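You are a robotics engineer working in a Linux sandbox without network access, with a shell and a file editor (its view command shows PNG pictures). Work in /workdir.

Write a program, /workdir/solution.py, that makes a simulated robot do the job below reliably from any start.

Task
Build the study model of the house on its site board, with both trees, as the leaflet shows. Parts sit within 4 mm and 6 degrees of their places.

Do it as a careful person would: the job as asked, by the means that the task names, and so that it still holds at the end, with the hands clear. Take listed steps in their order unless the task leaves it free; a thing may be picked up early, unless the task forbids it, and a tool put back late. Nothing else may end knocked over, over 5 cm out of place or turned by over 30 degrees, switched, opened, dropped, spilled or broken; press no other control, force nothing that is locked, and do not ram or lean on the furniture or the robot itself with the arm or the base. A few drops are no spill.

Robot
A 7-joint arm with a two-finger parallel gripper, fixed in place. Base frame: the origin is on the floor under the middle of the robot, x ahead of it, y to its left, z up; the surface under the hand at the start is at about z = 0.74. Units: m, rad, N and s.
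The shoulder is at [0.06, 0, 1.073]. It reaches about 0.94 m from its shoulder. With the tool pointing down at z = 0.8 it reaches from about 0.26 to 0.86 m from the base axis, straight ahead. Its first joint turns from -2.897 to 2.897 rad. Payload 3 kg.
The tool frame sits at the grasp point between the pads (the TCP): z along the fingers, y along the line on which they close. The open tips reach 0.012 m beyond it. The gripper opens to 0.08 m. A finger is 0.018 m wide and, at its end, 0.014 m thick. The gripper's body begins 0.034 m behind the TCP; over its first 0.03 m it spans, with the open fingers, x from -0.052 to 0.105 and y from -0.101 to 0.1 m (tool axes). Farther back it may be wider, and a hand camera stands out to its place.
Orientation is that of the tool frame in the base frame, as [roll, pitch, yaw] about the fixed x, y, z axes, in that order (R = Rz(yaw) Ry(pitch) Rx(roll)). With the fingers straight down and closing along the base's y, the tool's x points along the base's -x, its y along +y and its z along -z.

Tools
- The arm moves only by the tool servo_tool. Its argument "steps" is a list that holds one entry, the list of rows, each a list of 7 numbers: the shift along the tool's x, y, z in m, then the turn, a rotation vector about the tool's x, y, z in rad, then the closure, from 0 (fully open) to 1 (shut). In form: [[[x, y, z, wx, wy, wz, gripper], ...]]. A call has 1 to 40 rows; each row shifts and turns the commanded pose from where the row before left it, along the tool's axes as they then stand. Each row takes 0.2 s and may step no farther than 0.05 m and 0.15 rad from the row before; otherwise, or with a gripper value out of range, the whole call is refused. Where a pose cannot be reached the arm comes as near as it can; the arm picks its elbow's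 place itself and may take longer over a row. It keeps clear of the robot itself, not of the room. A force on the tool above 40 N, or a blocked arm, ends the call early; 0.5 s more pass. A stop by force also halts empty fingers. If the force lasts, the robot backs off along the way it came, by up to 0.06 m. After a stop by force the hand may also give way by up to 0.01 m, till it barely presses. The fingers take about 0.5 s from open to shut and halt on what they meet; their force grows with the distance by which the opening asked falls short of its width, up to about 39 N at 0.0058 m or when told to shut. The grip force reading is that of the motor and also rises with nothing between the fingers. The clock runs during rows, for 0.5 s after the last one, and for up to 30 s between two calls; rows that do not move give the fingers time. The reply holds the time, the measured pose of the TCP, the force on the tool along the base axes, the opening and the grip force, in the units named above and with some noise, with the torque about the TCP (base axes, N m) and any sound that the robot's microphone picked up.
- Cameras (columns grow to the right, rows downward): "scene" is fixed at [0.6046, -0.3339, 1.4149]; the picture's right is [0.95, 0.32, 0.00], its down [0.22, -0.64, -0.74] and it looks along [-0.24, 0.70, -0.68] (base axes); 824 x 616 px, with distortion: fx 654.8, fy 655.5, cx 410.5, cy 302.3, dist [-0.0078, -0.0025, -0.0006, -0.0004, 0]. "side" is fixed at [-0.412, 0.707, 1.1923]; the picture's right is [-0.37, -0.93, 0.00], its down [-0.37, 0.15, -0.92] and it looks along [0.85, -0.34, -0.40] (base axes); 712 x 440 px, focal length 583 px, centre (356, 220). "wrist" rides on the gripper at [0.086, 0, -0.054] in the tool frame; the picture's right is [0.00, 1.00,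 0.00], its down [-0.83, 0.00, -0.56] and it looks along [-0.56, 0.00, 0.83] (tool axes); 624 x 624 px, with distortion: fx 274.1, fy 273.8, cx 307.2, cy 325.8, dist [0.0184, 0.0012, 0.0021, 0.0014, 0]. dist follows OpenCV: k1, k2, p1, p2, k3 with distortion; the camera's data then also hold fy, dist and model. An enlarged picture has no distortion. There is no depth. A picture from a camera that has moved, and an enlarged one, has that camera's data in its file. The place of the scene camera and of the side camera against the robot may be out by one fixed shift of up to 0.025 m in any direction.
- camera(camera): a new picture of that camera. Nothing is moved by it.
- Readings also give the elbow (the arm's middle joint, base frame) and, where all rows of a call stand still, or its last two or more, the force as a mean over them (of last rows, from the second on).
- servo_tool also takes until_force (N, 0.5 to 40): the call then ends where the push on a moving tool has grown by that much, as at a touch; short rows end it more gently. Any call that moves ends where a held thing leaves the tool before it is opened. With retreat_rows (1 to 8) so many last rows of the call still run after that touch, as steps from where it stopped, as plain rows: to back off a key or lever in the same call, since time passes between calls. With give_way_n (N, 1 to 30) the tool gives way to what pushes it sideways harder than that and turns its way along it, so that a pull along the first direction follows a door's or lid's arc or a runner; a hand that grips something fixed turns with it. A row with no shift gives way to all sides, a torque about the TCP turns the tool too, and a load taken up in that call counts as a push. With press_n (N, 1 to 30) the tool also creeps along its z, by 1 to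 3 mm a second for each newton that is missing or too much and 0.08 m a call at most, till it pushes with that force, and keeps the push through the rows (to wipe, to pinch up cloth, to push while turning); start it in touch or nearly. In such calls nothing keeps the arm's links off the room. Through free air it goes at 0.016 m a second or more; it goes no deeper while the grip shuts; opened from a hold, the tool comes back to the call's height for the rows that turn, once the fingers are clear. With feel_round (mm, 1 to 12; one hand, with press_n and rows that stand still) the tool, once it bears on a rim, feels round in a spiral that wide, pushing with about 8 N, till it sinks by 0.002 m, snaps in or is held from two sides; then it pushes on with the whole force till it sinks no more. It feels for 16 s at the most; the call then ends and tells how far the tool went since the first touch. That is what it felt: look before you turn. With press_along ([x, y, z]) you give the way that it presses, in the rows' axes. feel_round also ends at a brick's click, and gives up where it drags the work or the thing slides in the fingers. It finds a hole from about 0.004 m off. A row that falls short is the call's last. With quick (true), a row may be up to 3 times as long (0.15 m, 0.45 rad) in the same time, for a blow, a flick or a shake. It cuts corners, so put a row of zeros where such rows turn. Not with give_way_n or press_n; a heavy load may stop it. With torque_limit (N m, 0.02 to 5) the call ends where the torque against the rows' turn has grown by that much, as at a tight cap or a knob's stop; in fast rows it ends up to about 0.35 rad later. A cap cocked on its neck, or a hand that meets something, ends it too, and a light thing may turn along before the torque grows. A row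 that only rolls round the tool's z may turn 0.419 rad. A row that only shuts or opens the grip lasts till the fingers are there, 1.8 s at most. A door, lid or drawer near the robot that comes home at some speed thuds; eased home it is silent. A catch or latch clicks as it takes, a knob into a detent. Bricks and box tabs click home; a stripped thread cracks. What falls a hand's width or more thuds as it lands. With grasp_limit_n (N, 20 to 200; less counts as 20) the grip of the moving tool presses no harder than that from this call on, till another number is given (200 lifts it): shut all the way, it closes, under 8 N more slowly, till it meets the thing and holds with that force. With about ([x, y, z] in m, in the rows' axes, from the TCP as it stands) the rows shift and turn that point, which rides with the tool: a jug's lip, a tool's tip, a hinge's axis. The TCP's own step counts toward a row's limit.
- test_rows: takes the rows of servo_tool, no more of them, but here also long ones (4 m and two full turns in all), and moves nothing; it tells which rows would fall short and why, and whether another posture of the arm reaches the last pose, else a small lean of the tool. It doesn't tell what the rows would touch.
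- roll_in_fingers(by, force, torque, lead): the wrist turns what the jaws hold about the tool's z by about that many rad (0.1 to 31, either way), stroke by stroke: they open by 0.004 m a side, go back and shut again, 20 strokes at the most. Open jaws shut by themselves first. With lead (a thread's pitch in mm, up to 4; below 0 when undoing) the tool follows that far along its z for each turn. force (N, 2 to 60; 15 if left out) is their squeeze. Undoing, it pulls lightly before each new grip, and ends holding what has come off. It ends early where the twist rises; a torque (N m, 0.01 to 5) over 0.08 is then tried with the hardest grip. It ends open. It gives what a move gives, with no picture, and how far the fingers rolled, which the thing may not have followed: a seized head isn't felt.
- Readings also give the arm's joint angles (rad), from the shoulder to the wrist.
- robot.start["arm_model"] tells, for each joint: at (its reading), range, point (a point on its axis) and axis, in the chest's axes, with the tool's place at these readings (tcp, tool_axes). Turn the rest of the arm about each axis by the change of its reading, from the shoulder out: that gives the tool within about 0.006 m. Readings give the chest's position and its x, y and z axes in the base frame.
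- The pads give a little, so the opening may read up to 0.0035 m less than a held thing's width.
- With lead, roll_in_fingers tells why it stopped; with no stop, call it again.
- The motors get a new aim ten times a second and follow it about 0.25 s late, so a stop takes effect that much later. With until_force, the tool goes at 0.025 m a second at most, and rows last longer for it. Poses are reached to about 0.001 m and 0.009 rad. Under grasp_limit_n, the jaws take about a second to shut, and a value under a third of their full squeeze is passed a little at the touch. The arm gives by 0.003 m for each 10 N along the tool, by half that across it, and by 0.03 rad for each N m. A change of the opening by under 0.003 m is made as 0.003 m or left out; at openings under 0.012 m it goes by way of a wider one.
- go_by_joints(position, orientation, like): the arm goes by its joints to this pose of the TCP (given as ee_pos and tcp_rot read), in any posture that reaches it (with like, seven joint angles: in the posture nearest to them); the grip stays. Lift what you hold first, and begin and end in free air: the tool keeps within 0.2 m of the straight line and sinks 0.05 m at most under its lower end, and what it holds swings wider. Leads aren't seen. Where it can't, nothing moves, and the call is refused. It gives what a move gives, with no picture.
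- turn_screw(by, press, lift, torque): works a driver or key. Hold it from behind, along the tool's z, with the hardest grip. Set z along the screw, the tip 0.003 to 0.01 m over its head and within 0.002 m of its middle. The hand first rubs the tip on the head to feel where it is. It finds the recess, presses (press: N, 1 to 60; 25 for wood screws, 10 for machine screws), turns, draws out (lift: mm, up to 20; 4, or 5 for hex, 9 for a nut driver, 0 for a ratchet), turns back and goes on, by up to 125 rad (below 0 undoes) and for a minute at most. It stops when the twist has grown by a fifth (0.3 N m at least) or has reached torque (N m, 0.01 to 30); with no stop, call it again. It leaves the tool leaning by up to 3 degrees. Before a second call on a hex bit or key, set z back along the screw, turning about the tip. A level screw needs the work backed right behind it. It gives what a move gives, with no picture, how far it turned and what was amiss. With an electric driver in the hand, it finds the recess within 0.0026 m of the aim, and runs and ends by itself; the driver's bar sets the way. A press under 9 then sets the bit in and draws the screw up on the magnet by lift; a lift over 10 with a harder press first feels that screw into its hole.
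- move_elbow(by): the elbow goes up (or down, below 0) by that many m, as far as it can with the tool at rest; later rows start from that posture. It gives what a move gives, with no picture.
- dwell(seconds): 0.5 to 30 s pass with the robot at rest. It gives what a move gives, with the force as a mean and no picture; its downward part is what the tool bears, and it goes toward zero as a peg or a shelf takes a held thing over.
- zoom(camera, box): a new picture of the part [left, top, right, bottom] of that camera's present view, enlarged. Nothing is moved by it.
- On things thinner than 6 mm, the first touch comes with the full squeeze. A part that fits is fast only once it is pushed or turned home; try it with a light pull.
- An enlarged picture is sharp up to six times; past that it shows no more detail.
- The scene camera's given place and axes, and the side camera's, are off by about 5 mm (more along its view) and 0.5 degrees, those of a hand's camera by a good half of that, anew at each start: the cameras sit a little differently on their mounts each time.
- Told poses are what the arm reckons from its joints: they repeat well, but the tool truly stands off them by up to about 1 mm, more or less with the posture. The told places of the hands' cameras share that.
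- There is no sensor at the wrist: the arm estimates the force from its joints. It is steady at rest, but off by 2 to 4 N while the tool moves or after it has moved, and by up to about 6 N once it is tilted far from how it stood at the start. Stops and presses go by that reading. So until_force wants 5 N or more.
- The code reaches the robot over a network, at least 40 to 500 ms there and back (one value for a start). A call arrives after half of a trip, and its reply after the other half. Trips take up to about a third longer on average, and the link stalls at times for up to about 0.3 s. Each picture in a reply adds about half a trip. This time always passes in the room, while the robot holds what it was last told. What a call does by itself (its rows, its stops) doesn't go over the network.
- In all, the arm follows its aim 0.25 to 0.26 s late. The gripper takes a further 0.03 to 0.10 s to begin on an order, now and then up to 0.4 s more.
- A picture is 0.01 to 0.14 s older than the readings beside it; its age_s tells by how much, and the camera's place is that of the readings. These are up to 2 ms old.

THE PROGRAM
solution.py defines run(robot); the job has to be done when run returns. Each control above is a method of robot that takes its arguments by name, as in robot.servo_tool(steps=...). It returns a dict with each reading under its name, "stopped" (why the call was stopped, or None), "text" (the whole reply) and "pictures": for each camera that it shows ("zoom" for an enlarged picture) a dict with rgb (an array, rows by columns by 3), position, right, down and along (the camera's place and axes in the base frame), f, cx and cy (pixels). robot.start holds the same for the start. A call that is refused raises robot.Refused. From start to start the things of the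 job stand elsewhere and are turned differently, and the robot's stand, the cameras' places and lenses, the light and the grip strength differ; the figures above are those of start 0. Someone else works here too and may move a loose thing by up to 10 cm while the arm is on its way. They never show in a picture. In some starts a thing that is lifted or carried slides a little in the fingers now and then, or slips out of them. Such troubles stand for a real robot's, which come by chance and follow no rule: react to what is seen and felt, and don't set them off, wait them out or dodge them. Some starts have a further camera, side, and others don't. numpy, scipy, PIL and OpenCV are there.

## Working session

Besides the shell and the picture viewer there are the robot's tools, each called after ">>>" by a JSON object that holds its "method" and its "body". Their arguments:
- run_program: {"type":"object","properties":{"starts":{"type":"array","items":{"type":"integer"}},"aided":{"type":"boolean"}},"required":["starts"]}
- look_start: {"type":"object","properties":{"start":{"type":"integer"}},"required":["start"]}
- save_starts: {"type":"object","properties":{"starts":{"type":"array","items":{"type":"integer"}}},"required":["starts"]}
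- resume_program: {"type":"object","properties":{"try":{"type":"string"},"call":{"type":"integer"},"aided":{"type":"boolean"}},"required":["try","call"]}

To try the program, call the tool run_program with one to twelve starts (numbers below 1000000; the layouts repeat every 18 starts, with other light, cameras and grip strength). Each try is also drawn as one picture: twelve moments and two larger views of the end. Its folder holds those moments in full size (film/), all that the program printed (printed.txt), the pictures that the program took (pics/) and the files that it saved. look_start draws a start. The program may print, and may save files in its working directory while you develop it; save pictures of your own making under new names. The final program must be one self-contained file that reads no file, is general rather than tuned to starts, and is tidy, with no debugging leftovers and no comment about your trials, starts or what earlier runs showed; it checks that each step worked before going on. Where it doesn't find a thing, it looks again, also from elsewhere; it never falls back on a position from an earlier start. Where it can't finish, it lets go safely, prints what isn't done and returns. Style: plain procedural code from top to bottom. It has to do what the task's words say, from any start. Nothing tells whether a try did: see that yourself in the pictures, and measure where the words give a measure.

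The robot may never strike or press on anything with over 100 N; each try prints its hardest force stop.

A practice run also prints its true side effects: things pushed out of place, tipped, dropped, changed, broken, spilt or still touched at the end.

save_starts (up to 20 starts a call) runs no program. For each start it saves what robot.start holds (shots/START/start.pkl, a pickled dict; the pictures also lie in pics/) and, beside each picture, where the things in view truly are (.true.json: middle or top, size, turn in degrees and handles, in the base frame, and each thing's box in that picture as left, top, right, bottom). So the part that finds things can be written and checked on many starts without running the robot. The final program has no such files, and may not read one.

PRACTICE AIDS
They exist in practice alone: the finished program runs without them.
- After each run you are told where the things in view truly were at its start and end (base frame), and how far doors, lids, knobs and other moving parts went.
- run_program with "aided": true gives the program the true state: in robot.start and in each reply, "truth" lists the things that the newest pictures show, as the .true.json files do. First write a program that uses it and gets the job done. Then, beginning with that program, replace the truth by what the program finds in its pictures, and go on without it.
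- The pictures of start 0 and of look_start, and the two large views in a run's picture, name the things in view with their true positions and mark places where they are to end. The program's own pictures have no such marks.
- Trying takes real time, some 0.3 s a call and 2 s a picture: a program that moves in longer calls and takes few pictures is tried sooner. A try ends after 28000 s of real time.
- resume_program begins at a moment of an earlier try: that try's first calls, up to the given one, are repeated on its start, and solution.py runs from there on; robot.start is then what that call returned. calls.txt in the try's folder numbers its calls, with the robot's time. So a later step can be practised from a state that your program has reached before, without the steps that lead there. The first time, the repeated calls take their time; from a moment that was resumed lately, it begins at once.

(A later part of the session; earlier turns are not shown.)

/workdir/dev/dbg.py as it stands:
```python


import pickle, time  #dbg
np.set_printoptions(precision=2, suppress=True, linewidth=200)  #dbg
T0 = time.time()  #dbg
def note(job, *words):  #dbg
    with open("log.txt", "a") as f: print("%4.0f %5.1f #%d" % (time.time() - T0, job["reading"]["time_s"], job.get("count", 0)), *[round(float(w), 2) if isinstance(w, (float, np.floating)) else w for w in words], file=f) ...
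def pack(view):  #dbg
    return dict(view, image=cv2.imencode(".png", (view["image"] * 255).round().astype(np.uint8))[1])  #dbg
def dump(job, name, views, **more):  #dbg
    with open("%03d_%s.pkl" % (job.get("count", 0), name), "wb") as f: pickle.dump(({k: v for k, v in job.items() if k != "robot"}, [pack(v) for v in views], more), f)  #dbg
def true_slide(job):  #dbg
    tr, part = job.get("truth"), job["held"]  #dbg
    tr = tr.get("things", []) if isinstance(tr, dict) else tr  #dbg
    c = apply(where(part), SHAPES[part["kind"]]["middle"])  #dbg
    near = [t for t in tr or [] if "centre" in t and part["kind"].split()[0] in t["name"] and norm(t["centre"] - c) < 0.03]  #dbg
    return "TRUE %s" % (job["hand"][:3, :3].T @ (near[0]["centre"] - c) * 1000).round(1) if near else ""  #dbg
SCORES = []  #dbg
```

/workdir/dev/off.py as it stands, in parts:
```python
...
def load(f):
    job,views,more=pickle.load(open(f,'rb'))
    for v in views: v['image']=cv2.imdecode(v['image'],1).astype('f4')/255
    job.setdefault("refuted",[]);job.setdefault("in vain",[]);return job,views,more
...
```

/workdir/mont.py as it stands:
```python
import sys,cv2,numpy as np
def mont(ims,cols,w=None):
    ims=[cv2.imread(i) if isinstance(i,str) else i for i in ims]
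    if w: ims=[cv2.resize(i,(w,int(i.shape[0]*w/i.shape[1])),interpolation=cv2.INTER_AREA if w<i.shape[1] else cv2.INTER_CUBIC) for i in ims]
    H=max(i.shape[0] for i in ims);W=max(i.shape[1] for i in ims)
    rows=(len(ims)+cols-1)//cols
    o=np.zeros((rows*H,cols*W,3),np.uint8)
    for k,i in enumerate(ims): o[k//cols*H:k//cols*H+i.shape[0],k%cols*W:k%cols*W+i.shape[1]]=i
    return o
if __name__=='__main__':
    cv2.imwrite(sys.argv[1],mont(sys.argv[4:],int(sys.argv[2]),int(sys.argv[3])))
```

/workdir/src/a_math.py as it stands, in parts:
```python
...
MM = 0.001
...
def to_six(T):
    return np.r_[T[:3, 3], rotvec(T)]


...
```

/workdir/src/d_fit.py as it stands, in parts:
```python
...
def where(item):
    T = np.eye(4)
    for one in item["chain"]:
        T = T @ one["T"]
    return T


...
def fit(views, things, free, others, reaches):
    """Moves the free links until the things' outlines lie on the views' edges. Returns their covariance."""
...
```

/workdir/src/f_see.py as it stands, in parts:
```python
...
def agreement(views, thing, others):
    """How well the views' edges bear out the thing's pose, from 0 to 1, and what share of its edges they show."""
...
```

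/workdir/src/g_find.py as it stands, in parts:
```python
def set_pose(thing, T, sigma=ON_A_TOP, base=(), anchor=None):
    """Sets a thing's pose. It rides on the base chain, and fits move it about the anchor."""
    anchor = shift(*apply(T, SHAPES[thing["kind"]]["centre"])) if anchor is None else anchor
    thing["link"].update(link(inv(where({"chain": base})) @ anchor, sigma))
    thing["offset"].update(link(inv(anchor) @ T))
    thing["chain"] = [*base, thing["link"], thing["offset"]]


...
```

```bash
cd /workdir; cat src/g_find.py; ./lg 041_start86 | head -50 | cut -c1-220
```

```text
def set_pose(thing, T, sigma=ON_A_TOP, base=(), anchor=None):
    """Sets a thing's pose. It rides on the base chain, and fits move it about the anchor."""
    anchor = shift(*apply(T, SHAPES[thing["kind"]]["centre"])) if anchor is None else anchor
    thing["link"].update(link(inv(where({"chain": base})) @ anchor, sigma))
    thing["offset"].update(link(inv(anchor) @ T))
    thing["chain"] = [*base, thing["link"], thing["offset"]]


def centre_of(thing):
    return apply(where(thing), SHAPES[thing["kind"]]["centre"])


def overlaps(job, thing, T, share=0.025):
    """Tells whether the thing, in this pose, would share that much of its room with the table or a known thing."""
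    shape = SHAPES[thing["kind"]]
    core = apply(T, shape["skin"][::2, :3] - 2 * MM * shape["skin"][::2, 3:6])
    sunk = thing is not job["board"] and core[:, 2].min() < job["table"] - 2 * MM
    return sunk or any(inside(SHAPES[other["kind"]], apply(inv(where(other)), core)).mean() > share
                       for other in known(job) if other is not thing)


def best_views(views, thing, others, count):
    """The views that show the most of the thing."""
    worth = [np.sqrt(outline(view, thing, others)["scale"]).sum() for view in views]
    return [views[k] for k in np.argsort(worth)[::-1][:count] if worth[k] > 0]


def try_pose(job, thing, views, T, sigma, reach):
    """Fits the thing from a pose that is out by up to the reach (mm). Returns how well its edges fit, and where."""
    set_pose(thing, T, sigma)
    views = best_views(views, thing, known(job), 3 + (sigma == ANYHOW))
    fit(views, [thing], [thing["link"]], known(job), [step for step in (20, 12, 7, 4, 2.5, 1.5) if step <= reach])
    return agreement(views, thing, known(job))[0], where(thing)


def try_guess(job, thing, views, T, sigma, reach):
    """Like try_pose, for a place where the thing has not been seen yet: colours, room and past errors count too."""
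    score, T = try_pose(job, thing, views, T, sigma, reach)
    best = best_views(views, thing, known(job), 3) if score > 0.3 else []
    witnesses = sum(agreement([view], thing, known(job))[1] > 0.06 for view in best
                    if in_picture(view, project(view, centre_of(thing))[0]))
    if witnesses < min(2, len(views)) or overlaps(job, thing, T):
        return 0.0, T
    refuted = any(kind == thing["kind"] and apart(kind, T, other) < 3 * MM for kind, other in job["refuted"])
    return score * colour_match(best, thing, known(job)) - 0.15 * refuted, T


def follow(job, thing, views):
    """Fits a thing afresh where it was last seen. Tells whether it is still there."""
    before = where(thing)
    score, T = try_pose(job, thing, views, before, NEAR_A_TOP, 4)
    for sigma in (NEAR_A_TOP, ANYHOW):
        if score < 0.75:
            score, T = best_of([(score + 0.05, T), try_pose(job, thing, views, before, sigma, 7)])
    note(job, "follow", thing["kind"], score, to_six(inv(before) @ T) * 1000)  #dbg
    thing["found"] = score > 0.6
    set_pose(thing, T if thing["found"] else before)
    return thing["found"]


@functools.lru_cache(maxsize=None)
def lookalikes(kind):
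    """The quarter and half turns after which a thing fills nearly the same room, yet does not look quite the same."""
    shape, chosen = SHAPES[kind], [np.eye(4)]
    for T in [about(shape["middle"], pose(R)) for R in Rotation.create_group("O").as_matrix()]:
        if (inside(shape, apply(T, shape["points"]), 6 * MM).mean() > 0.8
                and all(apart(kind, T, other) > 1 * MM for other in chosen)):
            chosen.append(T)
    return chosen[1:]


def best_fit(job, thing, views, guesses, sigma=ON_A_TOP, enough=SURE, tries=0):
    """Fits the thing from each guess, and leaves it in the pose that is borne out best. Tells whether that will do.

    While it has tries left and no good fit, it starts again from near the best few.
    """
    kind, shape = thing["kind"], SHAPES[thing["kind"]]
    before = where(thing) if thing["chain"] else None
    results = [(0.0, before)]
    for reach, T in itertools.product((4, max(7, shape["radius"] / MM / 4)), guesses):
        if best_of(results)[0] < 0.88:
            results.append(try_guess(job, thing, views, T, sigma, reach))
    score, T = best_of(results)
    for reach, flip in itertools.product((4, 7), lookalikes(kind)):
        if score > 0.3 and (sigma == ANYHOW or flip[2, 2] > 0.9):
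            results.append(try_guess(job, thing, views, T @ flip, sigma, reach))
    while len(results) < tries and 0.3 < best_of(results)[0] < 0.88:
        for T, flip in itertools.product(best_few(kind, results, 5, 4 * MM), [np.eye(4)] * 2 + lookalikes(kind)):
            jolt = about(shape["middle"], from_six(np.random.normal(0, sigma)))
            results.append(try_guess(job, thing, views, T @ flip @ jolt, sigma, 7))
    score, T = best_of(results)
    if guesses and score: note(job, "fit", thing["kind"], SCORES[:3], np.sort([r[0] for r in results])[::-1][:3], T[:3, 3] * 1000, "up", T[2, :3]); SCORES.clear()  #dbg
    thing.update(score=score, found=score > (0.5 if kind in FURNISHINGS else enough))
    if thing["found"] or before is not None:
        set_pose(thing, T if thing["found"] else before)
    else:
        thing["chain"] = []
    return thing["found"]


def rack_places(job, kind):
    """The poses in which a known rack would hold a part of this kind, or a rack of this kind the known parts."""
    places = []
    for (rack, ending, x, y), other in itertools.product(RACK_SLOTS, known(job)):
        slot = shift(x * MM, y * MM, RACK_FLOOR)
        if other["kind"] == rack and kind.endswith(ending):
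            places.append(where(other) @ slot)
        elif kind == rack and other["kind"].endswith(ending) and where(other)[2, 3] > job["table"] + 3 * MM:
            places += [twin @ inv(slot) for twin in twins(other["kind"], where(other))]
    return sorted(places, key=lambda T: -sum(apart(kind, T, other) < 0.015 for other in places))[:5]


def find(job, thing, views, sigma=ON_A_TOP):
    """Looks for a thing all over the views."""
    kind, shape = thing["kind"], SHAPES[thing["kind"]]
    if kind == "leaflet":
        facing = turn(z=to_polar(job, where(job["board"]))[0] - PI / 2 - 1.0) @ shift(z=2 * MM) @ turn(x=LEAFLET_LEAN)
        return best_fit(job, thing, views, search(job, kind, views, [(facing, 2.0)], 4))
    if best_fit(job, thing, views, rack_places(job, kind)):
        return True
    levels = (0, RACK_FLOOR) if kind.endswith(("wall", "column")) else (0,)
    guesses = [search(job, kind, views, [(shift(z=level), 2 * PI / shape["symmetry"])], 4) for level in levels]
    return best_fit(job, thing, views, sum(guesses, []), sigma)


def look_down_from(job, bearing, distance, roll, lean=0.0, points=None):
    """Takes the hand high over the table and returns a list with the wrist camera's view from there."""
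    goal = from_polar(job, bearing, np.clip(distance, 0.34, 0.66), job["table"] + 0.31, roll, 0.0, lean)
    return look(job, "wrist", points) if travel(job, goal) else []


def find_board(job):
    """Looks from above wherever the fixed cameras suggest a board, and then all along the table."""
    board, places = job["board"], []
    for name in job["fixed"]:
        places += [to_polar(job, T)[:2] for T in search(job, board["kind"], look(job, name), [(np.eye(4), 2 * PI)], 1)]
    start = to_polar(job, job["hand"])
    places += [(start[0] + offset, 0.5) for offset in (0.0, 0.5, -0.5)]
    for bearing, distance in places:
        views = look_down_from(job, bearing, distance - 0.08, 0.0)
        if views and find(job, board, views, (0.01, 0.01, 0.005, 0.01, 0.01, 0.15)):
            return
    raise RuntimeError("the site board was not found")


def calibrate_wrist(job):
    """Views the board from four sides to learn how the wrist camera sits. Returns the wide views taken meanwhile."""
    board, wide, close = job["board"], [], []
    bearing, distance = to_polar(job, where(board))[:2]
    for roll, lean, back in ((0.0, 0.0, 0.06), (PI / 2, 0.3, 0.04), (-PI / 2, 0.3, 0.04), (-PI, 0.0, 0.02)):
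        views = look_down_from(job, bearing + back * np.sin(roll) / distance, distance - back * np.cos(roll), roll, lean)
        wide += views
        close += look(job, "wrist", around(board, 5 * MM)) if views else []
    results = []
    for T in [shift(*where(board)[:2, 3], job["table"]) @ turn(z=yaw_of(where(board)) + half) for half in (0, PI)]:
        for one in [job["mount"]] + [view["chain"][0] for view in close]:
            one["T"] = one["prior"]
        set_pose(board, T, (0.01, 0.01, 0.3 * MM, 0, 0, 0.1))
        fit(close, [board], [job["mount"], board["link"]], [], (8, 5, 3))
        fit(close, [board], [job["mount"], board["link"]] + [view["chain"][0] for view in close], [], (2, 1.5))
        results.append((agreement(close, board, [])[0], where(board), job["mount"]["T"]))
    _, T, job["mount"]["T"] = best_of(results)
    job["table"] = T[2, 3]
    set_pose(board, T)
    fit(close, [board], [board["link"]] + [view["chain"][0] for view in close], [], (2, 1.5))
    note(job, "mount", to_six(inv(job["mount"]["prior"]) @ job["mount"]["T"]) * 1000, "table", job["table"] * 1000, np.array([r[0] for r in results]))  #dbg
    dump(job, "calib", close)  #dbg
    return wide


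def calibrate_fixed(job):
    """Learns how the fixed cameras truly sit, by the known things. A camera is trusted once the board fits well."""
    board = job["board"]
    for name, camera in job["fixed"].items():
        views, results = look(job, name, around(board, 0.06)), [(0.85, camera["T"])]
        offsets = [np.zeros(3)] if name in job["trusted"] else [np.zeros(3), *0.013 * ring(6), *0.026 * ring(12)]
        for T in [camera["T"] @ shift(*offset) for offset in offsets]:
            camera["T"] = T
            fit(views, known(job), [camera], known(job), (3, 2, 1.5) if name in job["trusted"] else (12, 8, 5, 3, 2, 1.5))
            score, seen = agreement(views, board, known(job))
            results.append((score * (seen > 0.15), camera["T"]))
            if score > 0.93:
                break
        score, camera["T"] = best_of(results)
        if score > 0.85:
            job["trusted"].add(name)
        note(job, name, to_six(inv(camera["prior"]) @ camera["T"]) * 1000, np.array([r[0] for r in results]))  #dbg


def fixed_views(job, points=None, names=("scene", "side")):
    """New views of those fixed cameras whose true place is known."""
    return [view for name in names if name in job["trusted"] for view in look(job, name, points)]


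def survey(job):
    """Finds the board, learns the cameras' places by it, and looks for all the other things."""
    find_board(job)
    views = calibrate_wrist(job)
    calibrate_fixed(job)
    bearing = to_polar(job, where(job["board"]))[0]
    for offset in (-0.55, 0.55):
        views += look_down_from(job, bearing + offset, 0.55, 0.0) + fixed_views(job, names=["scene"])
    dump(job, "survey", views)  #dbg
    find_top(job, views)
    for thing in 2 * job["things"][1:]:
        if thing["score"] < 0.8:
            thing["found"] = False
            find(job, thing, views)
    calibrate_fixed(job)


def new_thing(kind):
    return {"kind": kind, "link": {}, "offset": {}, "chain": [], "found": False, "score": 0.0, "step": None,
            "stood aside": False}


def new_job(robot):
    start = robot.start
    hand = pose(Rotation.from_euler("xyz", start["tcp_rot"]).as_matrix(), start["ee_pos"])
    mount = inv(hand) @ told_camera(start["pictures"]["wrist"])
    shoulder = np.add(start["chest position"], start["arm_model"]["point"][1])
    things = [new_thing(kind) for kind in ("site board", *FURNISHINGS, *PARTS)]
    job = {"robot": robot, "things": things, "board": things[0], "held": None, "table": TABLE_HEIGHT,
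           "shoulder": shoulder, "top": shoulder[:2] + ring(16)[:, :2],
           "rolls": np.array(start["arm_model"]["range"][6]), "aim": hand, "aim_doubt": np.eye(6), "closure": 0.0,
           "told_mount": mount, "mount": link(mount, [4 * MM] * 3 + [0.008] * 3), "casts": {}, "trusted": set(), "refuted": [], "in vain": [],
           "trouble": "no hold brings the part to its seat",
           "fixed": {name: link(told_camera(picture), [0.02] * 3 + [0.01] * 3)
                     for name, picture in start["pictures"].items() if name != "wrist"}}
    right = unit(np.multiply(start["pictures"]["scene"]["right"], [1, 1, 0]))
    job["axes"] = np.array([right, np.cross(UP, right)])
    take_reading(job, start)
    return job
#3 fit site board [0.46, 0.36, 0.49] [0.92 0.72 0.37] [457.13 364.55 744.85] up [-0. 0.01 1. ]
#11 mount [3.62 -1.48 2.41 4.07 -5.59 2.81] table 739.93 [0.51 0.24]
#12 scene [-11.61 -5.18 -28.51 3.7 -7.63 -2.36] [0.85 0.52 0.43 0.43 0.45 0.61 0.65 0.44 0.42 0.44 0.41 0.41 0.43 0.45 0.65 1. ]
#13 side [-10.71 -9.66 -13.99 -2.73 1.04 -4.88] [0.85 0.99]
#17 fit leaflet [0.43, 0.41, 0.4] [0.73 0.73 0.73] [530.53 615.33 741.93] up [0. 0.87 0.49]
#17 fit wall rack [0.5, 0.48, 0.46] [0.64 0.58 0.58] [236.55 625.25 739.93] up [0. -0. 1.]
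#17 fit column rack [0.54, 0.54, 0.51] [0.52 0.51 0.44] [745.06 304.83 739.93] up [0. 0. 1.]
#17 fit blue wall [] [0.69 0.69 0.02] [238.12 541.29 745.93] up [0. -0. 1.]
#17 fit red wall [] [0.86 0.69 0.01] [198.01 646.41 745.93] up [0. -0. 1.]
#17 fit window wall [] [0.71 0.71 0. ] [272.18 685.31 745.93] up [0. -0. 1.]
#17 fit column [] [0.46 0.46 0.45] [737.77 240.19 745.93] up [0. 0. 1.]
#17 fit column [0.32, 0.32, 0.3] [0.42 0.42 0. ] [853.07 246.86 739.93] up [0. -0. 1.]
#17 fit column [] [0.46 0.46 0.45] [737.77 240.19 745.93] up [0. 0. 1.]
#17 fit column [0.32, 0.32, 0.3] [0.42 0.42 0. ] [853.07 246.86 739.93] up [0. -0. 1.]
#17 fit column [] [0.46 0.46 0.45] [737.77 240.19 745.93] up [0. 0. 1.]
#17 fit column [0.32, 0.32, 0.3] [0.42 0.42 0. ] [853.07 246.86 739.93] up [0. -0. 1.]
#17 fit column [] [0.46 0.46 0.45] [737.77 240.19 745.93] up [0. 0. 1.]
#17 fit column [0.32, 0.32, 0.3] [0.42 0.42 0. ] [853.07 246.86 739.93] up [0. -0. 1.]
#17 fit staircase [0.51, 0.39, 0.39] [0.56 0.54 0.51] [864.25 232.38 739.93] up [0. -0. 1.]
#17 fit long slab [0.62, 0.61, 0.55] [0.51 0.51 0.45] [654.04 148.1 739.93] up [0. 0. 1.]
#17 fit terrace slab [0.64, 0.63, 0.57] [0.72 0.72 0.64] [76.93 519.78 739.93] up [-0. 0. 1.]
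#17 fit notched wall [] [0.66 0.66 0.63] [165.08 586.34 745.93] up [0. -0. 1.]
#17 fit notched wall [] [0.63 0.63 0. ] [272.71 605.42 745.93] up [0. -0. 1.]
#17 fit notched wall [0.42, 0.42, 0.41] [0.45 0.44 0.43] [450.61 817.99 745.93] up [-0. 0. 1.]
#17 fit beam [0.53, 0.5, 0.42] [0.48 0.48 0.48] [422.7 160.13 739.93] up [0. -0. 1.]
#17 fit beam [0.53, 0.5, 0.42] [0.48 0.48 0.48] [422.7 160.13 739.93] up [0. -0. 1.]
#17 fit roof [0.43, 0.32, 0.31] [0.75 0.63 0.63] [559.61 44.34 739.93] up [0. -0. 1.]
#17 fit tree [0.4, 0.36, 0.17] [0.9 0. ] [778.83 77.59 739.93] up [-0. 0. 1.]
#17 fit tree [0.36, 0.17, 0.16] [0.81 0.81 0. ] [509.77 496.66 739.93] up [-0. -0. 1.]
#17 fit leaflet [0.43, 0.41, 0.4] [0.73 0.73 0.73] [530.53 615.33 741.93] up [0. 0.87 0.49]
#17 fit wall rack [] [0.76 0.76 0.76] [236.6 625.3 739.93] up [0. -0. 1.]
#17 fit column rack [0.54, 0.54, 0.51] [0.52 0.51 0.44] [745.06 304.83 739.93] up [0. 0. 1.]
#17 fit blue wall [] [0.69 0.69 0.01] [238.18 541.22 745.93] up [0. -0. 1.]
#17 fit window wall [] [0.71 0.71 0. ] [272.18 685.31 745.93] up [0. -0. 1.]
#17 fit column [] [0.46 0.46 0.45] [737.77 240.19 745.93] up [0. 0. 1.]
#17 fit column [0.32, 0.32, 0.3] [0.42 0.42 0. ] [853.07 246.86 739.93] up [0. -0. 1.]
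#17 fit column [] [0.46 0.46 0.45] [737.77 240.19 745.93] up [0. 0. 1.]
#17 fit column [0.32, 0.32, 0.3] [0.42 0.42 0. ] [853.07 246.86 739.93] up [0. -0. 1.]
#17 fit column [] [0.46 0.46 0.45] [737.77 240.19 745.93] up [0. 0. 1.]
#17 fit column [0.32, 0.32, 0.3] [0.42 0.42 0. ] [853.07 246.86 739.93] up [0. -0. 1.]
#17 fit column [] [0.46 0.46 0.45] [737.77 240.19 745.93] up [0. 0. 1.]
#17 fit column [0.32, 0.32, 0.3] [0.42 0.42 0. ] [853.07 246.86 739.93] up [0. -0. 1.]
#17 fit staircase [0.51, 0.39, 0.39] [0.56 0.54 0.51] [864.25 232.38 739.93] up [0. -0. 1.]
#17 fit long slab [0.62, 0.61, 0.55] [0.51 0.51 0.45] [654.04 148.1 739.93] up [0. 0. 1.]
#17 fit terrace slab [0.64, 0.63, 0.57] [0.72 0.72 0.64] [76.93 519.78 739.93] up [-0. 0. 1.]
#17 fit notched wall [] [0.66 0.66 0.63] [165.08 586.34 745.93] up [0. -0. 1.]
#17 fit notched wall [] [0.63 0.63 0. ] [272.66 605.45 745.93] up [0. -0. 1.]
#17 fit notched wall [0.42, 0.42, 0.41] [0.45 0.44 0.43] [450.61 817.99 745.93] up [-0. 0. 1.]
#17 fit beam [0.53, 0.5, 0.42] [0.48 0.48 0.48] [422.7 160.13 739.93] up [0. -0. 1.]
#17 fit beam [0.53, 0.5, 0.42] [0.48 0.48 0.48] [422.7 160.13 739.93] up [0. -0. 1.]
```

```bash
cd /workdir; ls runs/041_start86 | head -20; cat dev/off.py; cat v2.py; cat src/d_fit.py
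```

```text
011_calib.pkl
017_survey.pkl
022_ready.pkl
028_lost.pkl
034_lost.pkl
040_lost.pkl
046_lost.pkl
052_lost.pkl
058_lost.pkl
064_lost.pkl
070_lost.pkl
076_lost.pkl
082_lost.pkl
088_lost.pkl
094_lost.pkl
100_lost.pkl
106_lost.pkl
112_lost.pkl
118_lost.pkl
124_lost.pkl
import sys,glob,json,os;sys.path[:0]=['/workdir']
from mont import mont
_f=sorted(glob.glob('/workdir/src/*.py'));_f.insert(1,'/workdir/dev/dbg.py')
for _x in _f: exec(compile(open(_x).read(),_x,'exec'))
def note(job,*w): print('   ',*[round(float(x),2) if isinstance(x,(float,np.floating)) else x for x in w])
def dump(*a,**k): pass
KN={'site board':'site board','window wall':'window wall','red wall':'red wall','blue wall':'blue wall','model column':'column','model staircase':'staircase','long floor slab':'long slab','terrace slab':'terrace slab','notched wall':'notched wall','roof beam':'beam','roof slab':'roof'}
def truth(s):
    th={}
    for f in glob.glob(f'/workdir/shots/{s%18}/pics/*.true.json'):
        for t in json.load(open(f))['things']: th[(t['name'],tuple(t['centre']))]=t
    return [(KN[t['name']],shift(*t['centre'][:2],t['foot_top_z'][0])@turn(z=np.radians(t['yaw']))) for t in th.values()]
def load(f):
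    job,views,more=pickle.load(open(f,'rb'))
    for v in views: v['image']=cv2.imdecode(v['image'],1).astype('f4')/255
    job.setdefault("refuted",[]);job.setdefault("in vain",[]);return job,views,more
def draw(view,things,others=None,k=1):
    im=(view['image'][...,::-1]*255).astype('u1').copy()
    if k>1: im=cv2.resize(im,None,fx=k,fy=k,interpolation=cv2.INTER_CUBIC)
    for t in things:
        l=outline(view,t,others or things)
        for q,c in zip(l['pixels'],l['vague']): cv2.circle(im,tuple((((q+.5)*k-.5)*16).round().astype(int)),13,(255,0,0) if c else (0,0,255),-1,cv2.LINE_AA,4)
    return im
class Fake:
    Refused=ValueError
    def __init__(s,n): s.start=pickle.load(open(f'/workdir/shots/{n}/start.pkl','rb'))
    def zoom(s,camera,box): return {'pictures':{'zoom':s.start['pictures'][camera]}}
    def test_rows(s,steps): return {}
exec(open('dev/off.py').read())
# usage: v2.py cols run/prefix[:views][@kind] ... ; crops round the kind's nearest thing if given
ims=[]
for a in sys.argv[2:]:
    a,_,kind=a.partition('@');f,_,sel=a.partition(':');raw='r' in sel;sel=sel.replace('r','')
    job,V,m=load(sorted(glob.glob(f'runs/{f}*.pkl'))[0])
    K=[t for t in job['things'] if t['chain']]
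    for i,v in enumerate(V):
        if sel and str(i) not in sel: continue
        k=3 if kind else 1
        im=draw(v,[] if raw else K,k=k)
        if kind:
            t=min([t for t in K if t['kind'].startswith(kind)],key=lambda t:norm(where(t)[:3,3]-job['hand'][:3,3]))
            p=project(v,around(t,.012))[0]*k;c=(p.min(0)+p.max(0))/2;r=np.ptp(p,axis=0).max()/2
            im=cv2.getRectSubPix(im,(int(2*r),int(2*r)),tuple(c))
        ims.append(im)
for i,im in enumerate(ims): cv2.imwrite(f'/tmp/v{i}.png',im)
n=int(sys.argv[1])
os.system('python3 mont.py /tmp/o.png %d %d '%(n,min(700,1500//n))+' '.join(f'/tmp/v{i}.png' for i in range(len(ims))))

# ---------------------------------------------------------------- fitting shapes to pictures
#
# A link is a pose with an uncertainty. The pose of a thing or a camera is the product of a chain of links.
# A thing is {"kind", "chain"}; a view is a picture with the chain of its camera.

def link(T, sigma=(0, 0, 0, 0, 0, 0)):
    return {"T": T.copy(), "prior": T.copy(), "sigma": np.array(sigma, float)}


def where(item):
    T = np.eye(4)
    for one in item["chain"]:
        T = T @ one["T"]
    return T


def project(view, points):
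    local = apply(inv(where(view)), points)
    depth = np.maximum(local[..., 2], 1e-4)
    return local[..., :2] / depth[..., None] * view["f"] + view["centre"], depth


def in_picture(view, pixels, border=2):
    height, width = view["size"]
    return np.all((pixels > border) & (pixels < [width - 1 - border, height - 1 - border]), axis=-1)


def sample(image, pixels):
    pixels = np.clip(pixels, -9999, 9999).astype(np.float32)
    return cv2.remap(image, pixels[..., 0], pixels[..., 1], cv2.INTER_LINEAR, borderMode=cv2.BORDER_REPLICATE)


def ray_spans(boxes, start, rays):
    """Where each ray enters and leaves each box, as fractions of its length."""
    rays = np.where(np.abs(rays) < 1e-9, 1e-9, rays)
    a = (boxes[:, 0] - start) / rays[:, None]
    b = (boxes[:, 1] - start) / rays[:, None]
    return np.minimum(a, b).max(2), np.maximum(a, b).min(2)


def hidden(eye, points, solids):
    """Tells which points are hidden from the eye by the solids, a list of (shape, pose, margin)."""
    covered = np.zeros(len(points), bool)
    for shape, T, margin in solids:
        start = apply(inv(T), eye)
        rays = (points - eye) @ T[:3, :3]
        length = norm(rays, axis=1)
        part = np.clip(rays @ (shape["middle"] - start) / length ** 2, 0, 1)
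        near = norm(start + part[:, None] * rays - shape["middle"], axis=1) < shape["radius"] + abs(margin)
        if not near.any():
            continue
        rays, length = rays[near], length[near]
        boxes = list(shape["boxes"])
        for x, y, radius, low, high in shape["rods"]:
            half = radius * (0.9 if margin > 0 else 0.68)
            boxes.append(np.array([[x - half, y - half, low], [x + half, y + half, high]]))
        enter, leave = ray_spans(np.array(boxes) + [[-margin], [margin]], start, rays)
        leave = np.minimum(leave, 1 - (0.3 * MM + 2 * max(margin, 0)) / length[:, None])
        hit = (enter < leave) & (enter > 0)
        if len(shape["cuts"]) and margin <= 0:
            cut_enter, cut_leave = ray_spans(shape["cuts"] + [[margin], [-margin]], start, rays)
            hit &= ~((cut_enter[:, None] <= enter[..., None]) & (cut_leave[:, None] >= leave[..., None])).any(2)
        hit = hit.any(1)
        for height, radius in shape["balls"]:
            part = np.clip(rays @ (height * UP - start) / length ** 2, 0, 1)
            hit |= norm((start + part[:, None] * rays - height * UP) / OVAL, axis=1) < radius + margin
        covered[near] |= hit
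    return covered


def solids_for(view, thing, others):
    """All that may hide a part of the thing in this view: itself, the other things and the robot."""
    solids = [(SHAPES[thing["kind"]], where(thing), -0.1 * MM)]
    solids += [(SHAPES[other["kind"]], where(other), 0.4 * MM) for other in others if other is not thing]
    return solids + view["robot"]


def outline(view, thing, others):
    """The samples of a thing's edges that the view shows, with their pixels and outward normals there."""
    shape, T, camera = SHAPES[thing["kind"]], where(thing), where(view)
    eye = apply(inv(T), camera[:3, 3])
    rows = shape["edges"]
    for height, radius in shape["balls"]:
        towards = (eye - height * UP) / OVAL
        sine = radius / norm(towards)
        side = unit(np.cross(towards, [0.6, 0.8, 0.01]))
        axes = np.array([side, np.cross(unit(towards), side), unit(towards)])
        out = (ring(48) * np.sqrt(1 - sine ** 2) + sine * UP) @ axes
        rim = edge_rows(out * radius * OVAL + height * UP, np.cross(axes[2], out) * OVAL, axes[2], out - axes[2],
                        0, "leaf", True)
        rows = np.vstack([rows, rim])
    sight = unit(eye - rows[:, :3])
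    first, second = (sight * rows[:, 6:9]).sum(1), (sight * rows[:, 9:12]).sum(1)
    crease = (first > 0) & (second > 0)
    keep = ((first > 0) | (second > 0)) & ~(crease & (rows[:, 14] > 0))
    share = np.where(crease, 0.5, (first > 0) == (first + second > 0))[:, None]
    local = rows[:, :3] - rows[:, 12:13] * (share * rows[:, 6:9] + (1 - share) * rows[:, 9:12])
    points = apply(T, local)
    pixels, depth = project(view, points)
    keep &= in_picture(view, pixels, 3)
    keep[keep] = ~hidden(camera[:3, 3], apply(T, rows[keep, :3]), solids_for(view, thing, others))
    rows, points, pixels, scale = rows[keep], points[keep], pixels[keep], view["f"] / depth[keep]
    along = project(view, points + 0.1 * MM * rows[:, 3:6] @ T[:3, :3].T)[0] - pixels
    outward = project(view, points + 0.1 * MM * (rows[:, 6:9] + rows[:, 9:12]) @ T[:3, :3].T)[0] - pixels
    normal = unit(along)[:, ::-1] * [1, -1]
    normal *= np.where((normal * outward).sum(1) < 0, -1, 1)[:, None]
    return {"local": local[keep], "pixels": pixels, "normal": normal, "along": along * 10, "scale": scale,
            "crease": crease[keep], "vague": crease[keep] * rows[:, 12], "colour": rows[:, 13].astype(int),
            "edge": np.unique(rows[:, 15], return_inverse=True)[1]}


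def find_edges(view, line, reach):
    """Looks across each edge sample for steps in colour. Adds the best few offsets and their strengths."""
    span = np.maximum(reach * line["scale"], 2.5)
    stride = max(0.5, span.max() / 40)
    count = int(span.max() / stride) + 5
    offsets = np.arange(-count, count + 1) * stride
    across = line["pixels"][:, None] + offsets[:, None] * line["normal"][:, None]
    profile = sum(sample(view["image"], across + k * line["along"][:, None]) for k in np.linspace(-0.8, 0.8, 7)) / 7
    profile = cv2.GaussianBlur(profile, (7, 1), 1.2)
    slope = norm(profile[:, 2:] - profile[:, :-2], axis=2) * max(1.0, 1.3 / stride)
    before, middle, after = slope[:, :-2], slope[:, 1:-1], slope[:, 2:]
    places = offsets[2:-2] + 0.5 * stride * (after - before) / np.maximum(2 * middle - before - after, 1e-6)
    strength = np.where((middle > before) & (middle >= after) & (np.abs(places) < span[:, None]), middle, 0)
    strength = np.maximum(strength - 0.004, 0)
    quality = strength / (strength + 0.015) * np.sqrt(strength / (strength.max(1, keepdims=True) + 1e-9))
    best = np.arange(len(places))[:, None], np.argsort(-quality, axis=1)[:, :4]
    inner = profile[best[0], np.maximum(best[1] + 2 - max(2, int(2 / stride)), 0)]
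    own = np.maximum(likeness(view, inner, line["colour"][:, None]), line["crease"][:, None])
    line.update(offsets=places[best], strength=strength[best], quality=quality[best] * (0.25 + 0.75 * own))
    return line


def edge_equations(view, thing, line, free, width):
    """The weighted linear equations that pull the thing's outline onto the edges found in one view.

    Light and blur shift an edge as a whole, so its samples share one error besides their own.
    """
    camera = where(view)
    points = apply(where(thing), line["local"])
    pixels, depth = project(view, points)
    misses = line["offsets"] - ((pixels - line["pixels"]) * line["normal"]).sum(1)[:, None]
    tolerance = np.hypot(0.5, (width + line["vague"]) * line["scale"])[:, None]
    weights = line["quality"] / (1 + (misses / tolerance) ** 2) ** 2
    chosen = (np.arange(len(points)), weights.argmax(1))
    sigma = np.hypot(0.8, (0.15 * MM + width + 0.5 * line["vague"]) * line["scale"])
    weight = np.sqrt(weights[chosen] * np.minimum(norm(line["along"], axis=1) / (MM * line["scale"]), 1)) / sigma
    pull = np.c_[line["normal"] * view["f"], -((pixels - view["centre"]) * line["normal"]).sum(1)]
    pull = pull / depth[:, None] @ camera[:3, :3].T
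    jacobian = np.zeros((len(points), 6 * len(free)))
    for sign, chain in ((1, thing["chain"]), (-1, view["chain"])):
        frame = np.eye(4)
        for one in chain:
            frame = frame @ one["T"]
            for number in (k for k, other in enumerate(free) if other is one):
                moment = np.cross(points - frame[:3, 3], pull)
                jacobian[:, 6 * number:6 * number + 6] += sign * np.c_[pull @ frame[:3, :3], moment @ frame[:3, :3]]
    rows = np.c_[jacobian, misses[chosen]] * weight[:, None]
    members = (line["edge"] == np.arange(line["edge"].max() + 1)[:, None]) * weight
    total = (members @ weight)[line["edge"]] + 1e-12
    shared = np.hypot(0.2, (0.1 * MM + 0.3 * line["vague"]) * line["scale"])
    rows -= ((1 - 1 / np.sqrt(1 + shared ** 2 * total)) * weight / total)[:, None] * (members @ rows)[line["edge"]]
    return rows[:, :-1], rows[:, -1]


def fit(views, things, free, others, reaches):
    """Moves the free links until the things' outlines lie on the views' edges. Returns their covariance."""
    stiffness = np.concatenate([1 / np.maximum(one["sigma"], 1e-7) ** 2 for one in free])
    for reach in reaches:
        lines = [(view, thing, outline(view, thing, others)) for view in views for thing in things]
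        lines = [(view, thing, find_edges(view, line, reach * MM)) for view, thing, line in lines if len(line["local"])]
        for width in (0.6, 0.4, 0.25, 0.15, 0.15):
            matrix = np.diag(stiffness)
            vector = stiffness * np.concatenate([to_six(inv(one["T"]) @ one["prior"]) for one in free])
            for view, thing, line in lines:
                jacobian, misses = edge_equations(view, thing, line, free, width * reach * MM)
                matrix += jacobian.T @ jacobian
                vector += jacobian.T @ misses
            for one, step in zip(free, np.linalg.solve(matrix, vector).reshape(-1, 6)):
                one["T"] = one["T"] @ from_six(step)
    return inv(matrix)
```

>>> {"method": "save_starts", "body": {"starts": [84,86]}}

```text
shots/84: start.pkl, pics/000_scene.true.json, pics/000_wrist.true.json, pics/000_side.true.json
shots/86: start.pkl, pics/000_scene.true.json, pics/000_wrist.true.json, pics/000_side.true.json
```

```bash
cd /workdir; python3 v2.py 2 041_start86/011; cat src/f_see.py | sed -n 1,140p
```

```text
# ---------------------------------------------------------------- taking pictures

def told_camera(picture):
    axes = np.c_[picture["right"], picture["down"], picture["along"]]
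    return pose(Rotation.from_matrix(axes).as_matrix(), picture["position"])


def bare_view(job, name, picture):
    chain = [job["hand_link"], job["mount"]] if name == "wrist" else [job["fixed"][name]]
    return {"name": name, "chain": chain, "f": picture["f"], "centre": np.array([picture["cx"], picture["cy"]]) - 0.5,
            "size": picture["rgb"].shape[:2], "robot": robot_solids(job)}


def look(job, name, points=None):
    """A list with a new view of that camera, enlarged round the points; it is empty if they are out of sight."""
    whole = bare_view(job, name, job["robot"].start["pictures"][name])
    size = np.array(whole["size"][::-1])
    box = np.r_[0, 0, size]
    if points is not None:
        pixels = project(whole, points)[0]
        pixels = pixels[in_picture(whole, pixels)]
        if not len(pixels):
            return []
        extent = size * np.clip(((np.ptp(pixels, axis=0) + 24) / size).max(), 1 / 6, 1)
        corner = np.clip((pixels.min(0) + pixels.max(0) - extent) / 2, 0, size - extent)
        box = np.r_[corner, corner + extent]
    reply = job["robot"].zoom(camera=name, box=[int(edge) for edge in box])
    picture = reply["pictures"]["zoom"]
    if name == "wrist":
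        told = told_camera(picture) @ inv(job["told_mount"])
        told[:3, 3] = (told[:3, 3] + job["hand"][:3, 3]) / 2
        job["hand"] = told
        job["hand_link"].update(link(told, HAND_SIGMA))
    view = bare_view(job, name, picture)
    if name != "wrist":
        view["chain"].append(link(np.eye(4), (0.3 * MM, 0.3 * MM, 0, 0.0005, 0.0005, 0.0005)))
    view["image"] = picture["rgb"].astype(np.float32) / 255
    if points is None:
        job["casts"][name] = colour_cast(view["image"])
    view["cast"] = job["casts"][name]
    job["count"] = view["number"] = job.get("count", 0) + 1; job["truth"] = reply.get("truth")  #dbg
    return [view]


def view_links(views):
    """For each view, the link that takes up the error in its camera's place."""
    return [view["chain"][view["name"] != "wrist"] for view in views]


def around(thing, margin):
    """The corners of the thing's bounds, grown by the margin."""
    return apply(where(thing), solid(SHAPES[thing["kind"]]["bounds"] + [[-margin], [margin]])["corners"])


# ---------------------------------------------------------------- finding things

def hues(rgb):
    return np.log(rgb + np.float32(0.03)) @ TO_HUES


def colour_cast(image):
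    """The colour that the board would have in this picture, judged by the green table."""
    colours = hues(image[::4, ::4]).reshape(-1, 3)
    green = colours[(colours[:, 0] < -0.09) & (colours[:, 1] < -0.04)]
    return np.median(green, axis=0) - COLOURS["table"][:3] if len(green) > 500 else np.array([0.13, -0.24, -0.45])


def likeness(view, rgb, colour):
    """How well colours in a view match a colour of the kit, from 0 to 1. Burnt-out channels may be any brighter."""
    model = np.array(list(COLOURS.values()), np.float32)[colour]
    wanted = model[..., :3] + np.float32(view["cast"])
    miss = np.log(rgb + np.float32(0.03)) - wanted @ inv(TO_HUES)
    burnt = rgb > 0.92
    shade = np.maximum(np.maximum(miss[..., :1], miss[..., 1:2]), miss[..., 2:])
    shade = np.where(burnt[..., :1] & burnt[..., 1:2] & burnt[..., 2:], np.maximum(shade, 0), shade)
    miss = np.where(burnt, shade, miss) @ TO_HUES / model[..., 3:]
    return 1 / (1 + (np.einsum("...i,...i", miss, miss) / 6) ** 3)


def known(job):
    return [thing for thing in job["things"] if thing["found"]]


def colour_match(views, thing, others):
    """How well the colours on the thing's visible faces match the kit's, from 0 to 1."""
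    skin, T, matches = SHAPES[thing["kind"]]["skin"], where(thing), [0.7]
    points = apply(T, skin[:, :3])
    for view in views:
        eye, pixels = where(view)[:3, 3], project(view, points)[0]
        keep = ((unit(eye - points) * (skin[:, 3:6] @ T[:3, :3].T)).sum(1) > 0.25) & in_picture(view, pixels)
        keep[keep] = ~hidden(eye, points[keep], solids_for(view, thing, others))
        matches += list(likeness(view, sample(view["image"], pixels[None])[0][keep], skin[keep, 6].astype(int)))
    return min(1.0, np.mean(matches) / 0.7)


def agreement(views, thing, others):
    """How well the views' edges bear out the thing's pose, from 0 to 1, and what share of its edges they show."""
    edges = [np.array([[0, 0.3]])]
    for view in views:
        line = outline(view, thing, others)
        if len(line["local"]):
            find_edges(view, line, 1.5 * MM)
            tolerance = np.hypot(1.0, 0.5 * MM * line["scale"])[:, None]
            needed = np.maximum(0.03, line["strength"].max(1, keepdims=True) / 2.5)
            hits = (np.minimum(line["strength"] / needed, 1) ** 2 / (1 + (line["offsets"] / tolerance) ** 4)).max(1)
            burnt = sample(view["image"], line["pixels"][None])[0].min(1) > 0.92
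            weights = np.maximum(np.bincount(line["edge"])[line["edge"]], 4) ** -0.5
            edges.append(np.c_[hits, weights][(line["vague"] == 0) & ~(burnt & (hits < 0.8))])
    hits, weights = np.vstack(edges).T
    return float(np.average(hits, weights=weights)), max(map(len, edges)) / len(SHAPES[thing["kind"]]["edges"])


def silhouette(view, lumps):
    """A mask of the pixels that convex lumps of points cover."""
    mask = np.zeros(view["size"], np.uint8)
    for lump in lumps:
        pixels, depth = project(view, lump)
        if depth.min() > 1 * MM:
            cv2.fillConvexPoly(mask, cv2.convexHull(np.clip(pixels, -9999, 9999).round().astype(np.int32)), 1)
    return cv2.dilate(mask, np.ones((3, 3), np.uint8)) > 0


def strange_edges(job, view):
    """For each pixel, how near it is to sharp edges that belong to no known thing, from 0 to 1."""
    def slope(blur):
        smooth = cv2.GaussianBlur(view["image"], (0, 0), blur)
        return np.hypot(*(norm(cv2.Sobel(smooth, -1, k, 1 - k), axis=2) for k in (0, 1)))

    camera = where(view)
    millimetre = MM * view["f"] * abs(camera[2, 2]) / (camera[2, 3] - job["table"])
    fine, coarse = (slope(factor * max(0.7, 0.6 * millimetre)) for factor in (1, 2.5))
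    edges = np.clip((fine - 1.2 * coarse) / (2 * np.quantile(fine, 0.3) + 0.004) - 0.8, 0, 1)
    for thing in known(job):
        line = outline(view, thing, known(job))
        for pixel, scale in zip(line["pixels"].round().astype(int).tolist(), line["scale"]):
            cv2.circle(edges, pixel, round(1.5 + 2 * MM * scale), 0, -1)
    return np.minimum(6 * cv2.GaussianBlur(edges, (0, 0), 4 * millimetre), 1)
```

View /tmp/o.png

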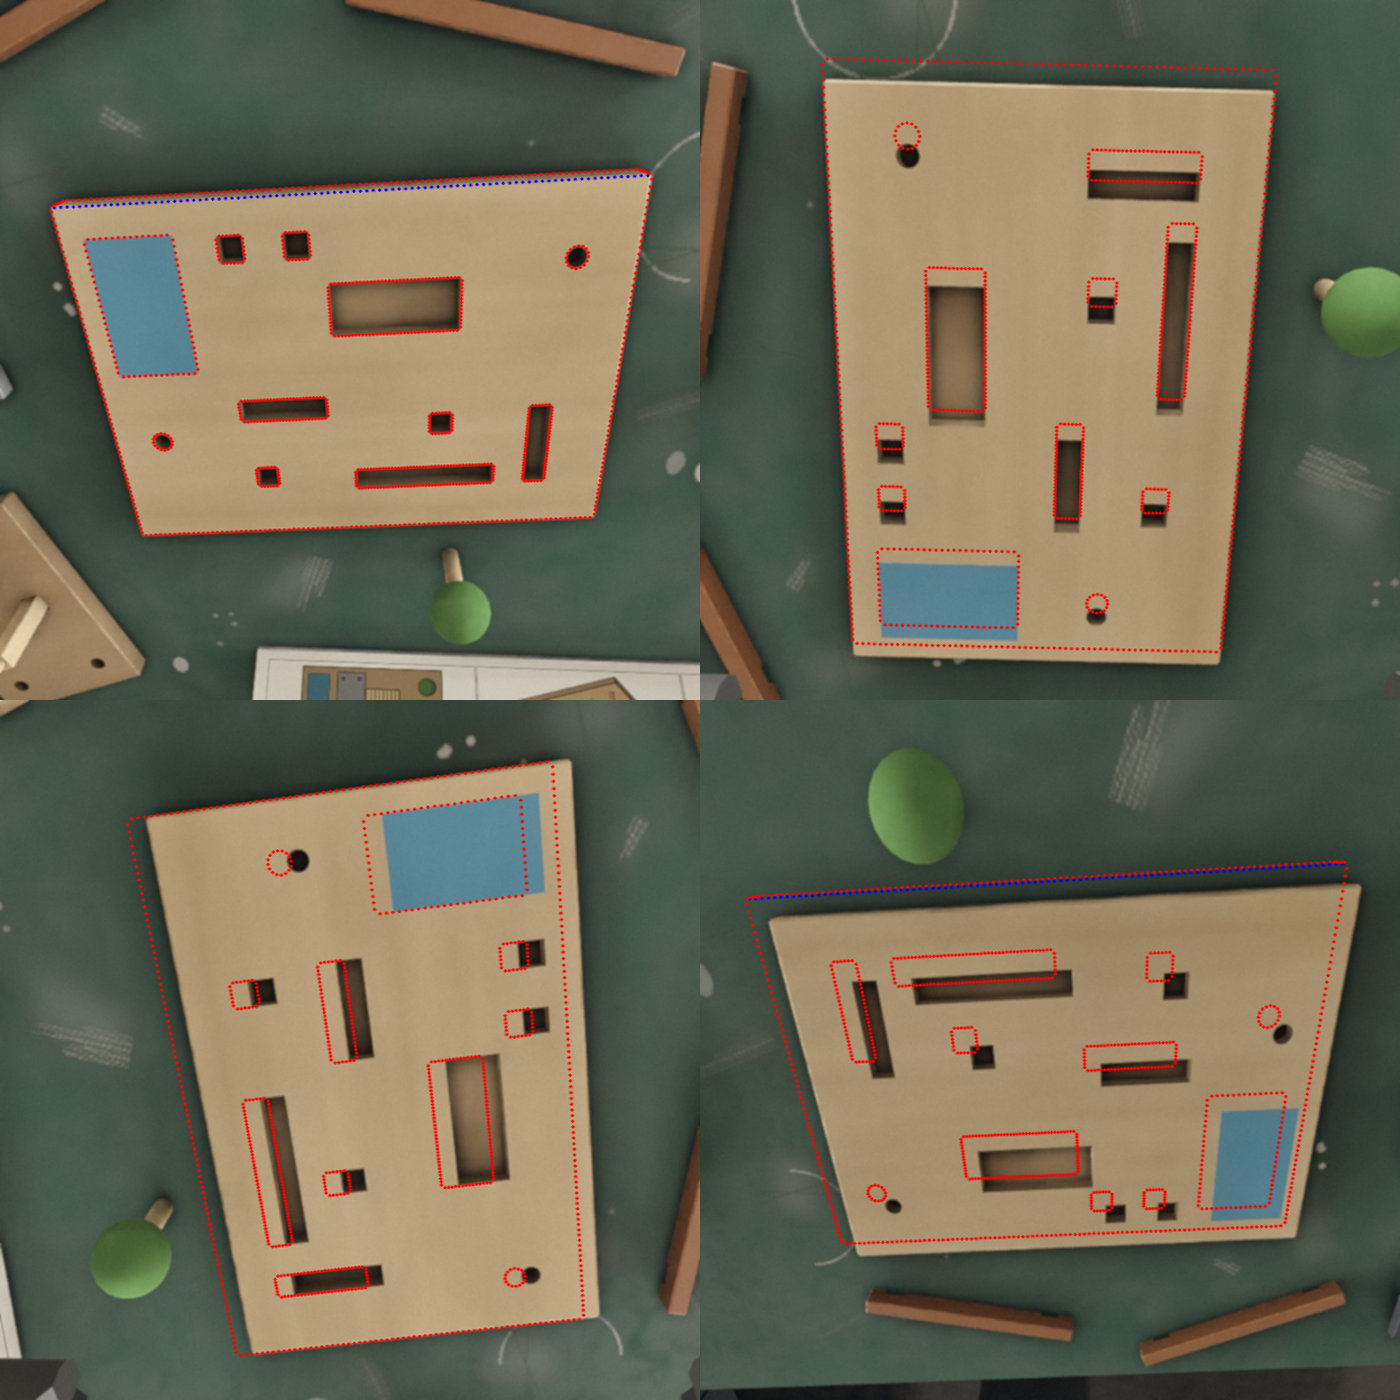

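```bash
cd /workdir; grep -h " mount " runs/04*/log.txt runs/03[0-9]*/log.txt | sort -u | cut -c1-120 | head -60; cat > t40.py <<'E'
exec(open('dev/off.py').read())
import time
def solve(job,close,T0,reaches):
    board=job['board']
    for one in [job["mount"]] + [view["chain"][0] for view in close]: one["T"] = one["prior"]
    set_pose(board, T0, (0.01, 0.01, 0.3 * MM, 0, 0, 0.1))
    fit(close, [board], [job["mount"], board["link"]], [], reaches)
    fit(close, [board], [job["mount"], board["link"]] + [view["chain"][0] for view in close], [], (2, 1.5))
    return agreement(close,board,[])[0]
for f in sys.argv[1:]:
    job,close,_=load(glob.glob(f'runs/{f}/*calib.pkl')[0])
    T=where(job['board'])
    for r in ((8,5,3),(12,8,5,3),(20,12,8,5,3),(30,20,12,8,5,3)):
        t=time.time();s=solve(job,close,T,r);print(f,r,round(s,2),(to_six(inv(job['mount']['prior'])@job['mount']['T'])*1000).round(1),round(time.time()-t,1))
E
python3 t40.py 041_start86 041_start84
```

```text
  21  21.4 #11 mount [ 1.    3.43 -5.1   3.22 -0.31 -0.28] table 739.97 [0.99 0.33]
  21  21.6 #11 mount [ 1.11 -2.3  -0.67  1.09  0.61 -1.82] table 740.03 [0.98 0.38]
  21  22.1 #11 mount [ 1.47  0.93  3.36  0.63  3.73 -0.35] table 740.02 [1.   0.37]
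  22  22.0 #11 mount [-0.59 -1.07  1.27 -2.37 -2.17 -2.7 ] table 740.01 [1.   0.33]
  22  23.7 #11 mount [ 0.69 -0.43 -4.93 -1.76 -0.54  2.  ] table 739.99 [0.98 0.4 ]
  23  21.0 #11 mount [-0.84 -3.51  0.58  2.93 -0.53 -0.65] table 740.02 [0.99 0.33]
  23  23.3 #11 mount [-0.13  1.4   2.24 -1.15  0.56 -1.9 ] table 740.01 [1.   0.32]
  24  20.9 #11 mount [-0.66  1.09 -0.37 -4.38  1.74  2.37] table 740.0 [0.99 0.31]
  24  23.0 #11 mount [-1.92 -0.75 -2.1  -1.73  2.77 -1.32] table 740.0 [0.99 0.31]
  24  24.9 #11 mount [ 1.07 -5.04  0.34 -0.93  4.99  3.58] table 740.04 [0.99 0.28]
  24  25.1 #11 mount [ 2.19 -0.17  8.44  0.75  0.38 -2.31] table 740.03 [0.99 0.29]
  26  31.7 #11 mount [-0.41  1.19  0.12 -4.58  1.98  0.16] table 740.0 [0.98 0.35]
  27  24.5 #11 mount [-0.48 -1.45  3.34 -5.93 -6.73 -2.16] table 740.03 [0.98 0.37]
  27  25.5 #11 mount [ 3.34 -1.3  -5.48  3.05 -1.71 -0.78] table 740.01 [0.99 0.21]
  29  24.4 #11 mount [-0.31 -1.51  0.69  1.78 -1.24  1.54] table 740.03 [0.99 0.57]
  30  23.4 #11 mount [ 3.62 -1.48  2.41  4.07 -5.59  2.81] table 739.93 [0.51 0.24]
  30  27.0 #11 mount [-0.15 -0.73  5.14 -3.16 -2.85  1.05] table 740.03 [0.98 0.52]
  31  28.5 #11 mount [-2.09 -0.7  -0.57  1.88  0.73  0.94] table 740.02 [1.   0.33]
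  32  27.9 #11 mount [-4.54 -1.65 -0.39 -2.01  1.62 -0.52] table 739.99 [0.99 0.44]
  33  24.5 #11 mount [-0.56  1.23  0.57  4.02 -0.66 -3.47] table 740.01 [0.99 0.39]
  34  23.9 #11 mount [ 1.41 -1.32  2.48 -0.44  1.4   2.52] table 739.99 [0.99 0.48]
  34  26.7 #11 mount [ 1.97 -1.26 -0.69  4.72 -0.84  3.01] table 740.03 [0.98 0.43]
  35  22.1 #11 mount [ 2.95 -0.49  0.65 -0.15 -3.91  2.61] table 740.04 [0.99 0.36]
  35  24.4 #11 mount [-1.48  0.92 -2.27 -0.24 -2.35  0.31] table 740.0 [0.99 0.33]
  37  25.6 #11 mount [-1.03  0.8  -1.21 -3.05  1.35  0.07] table 739.99 [0.99 0.34]
  39  27.2 #11 mount [-0.58 -1.05  1.52  4.07  0.9  -1.31] table 740.01 [0.99 0.41]
041_start86 (8, 5, 3) 0.51 [ 4.  -1.6  2.3  4.2 -7.2  5.3] 0.6
041_start86 (12, 8, 5, 3) 0.97 [-0.5 -4.8  0.4  4.6 -6.6  6.2] 0.8
041_start86 (20, 12, 8, 5, 3) 0.97 [-0.5 -4.8  0.4  4.6 -6.6  6.2] 0.8
041_start86 (30, 20, 12, 8, 5, 3) 0.97 [-0.5 -4.8  0.4  4.6 -6.6  6.2] 1.0
041_start84 (8, 5, 3) 0.99 [ 3.3 -1.3 -5.5  3.1 -1.7 -0.8] 0.5
041_start84 (12, 8, 5, 3) 0.99 [ 3.3 -1.3 -5.5  3.1 -1.7 -0.8] 0.8
041_start84 (20, 12, 8, 5, 3) 0.99 [ 3.3 -1.3 -5.5  3.1 -1.7 -0.8] 0.9
041_start84 (30, 20, 12, 8, 5, 3) 0.99 [ 3.3 -1.3 -5.5  3.1 -1.7 -0.8] 1.0
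```

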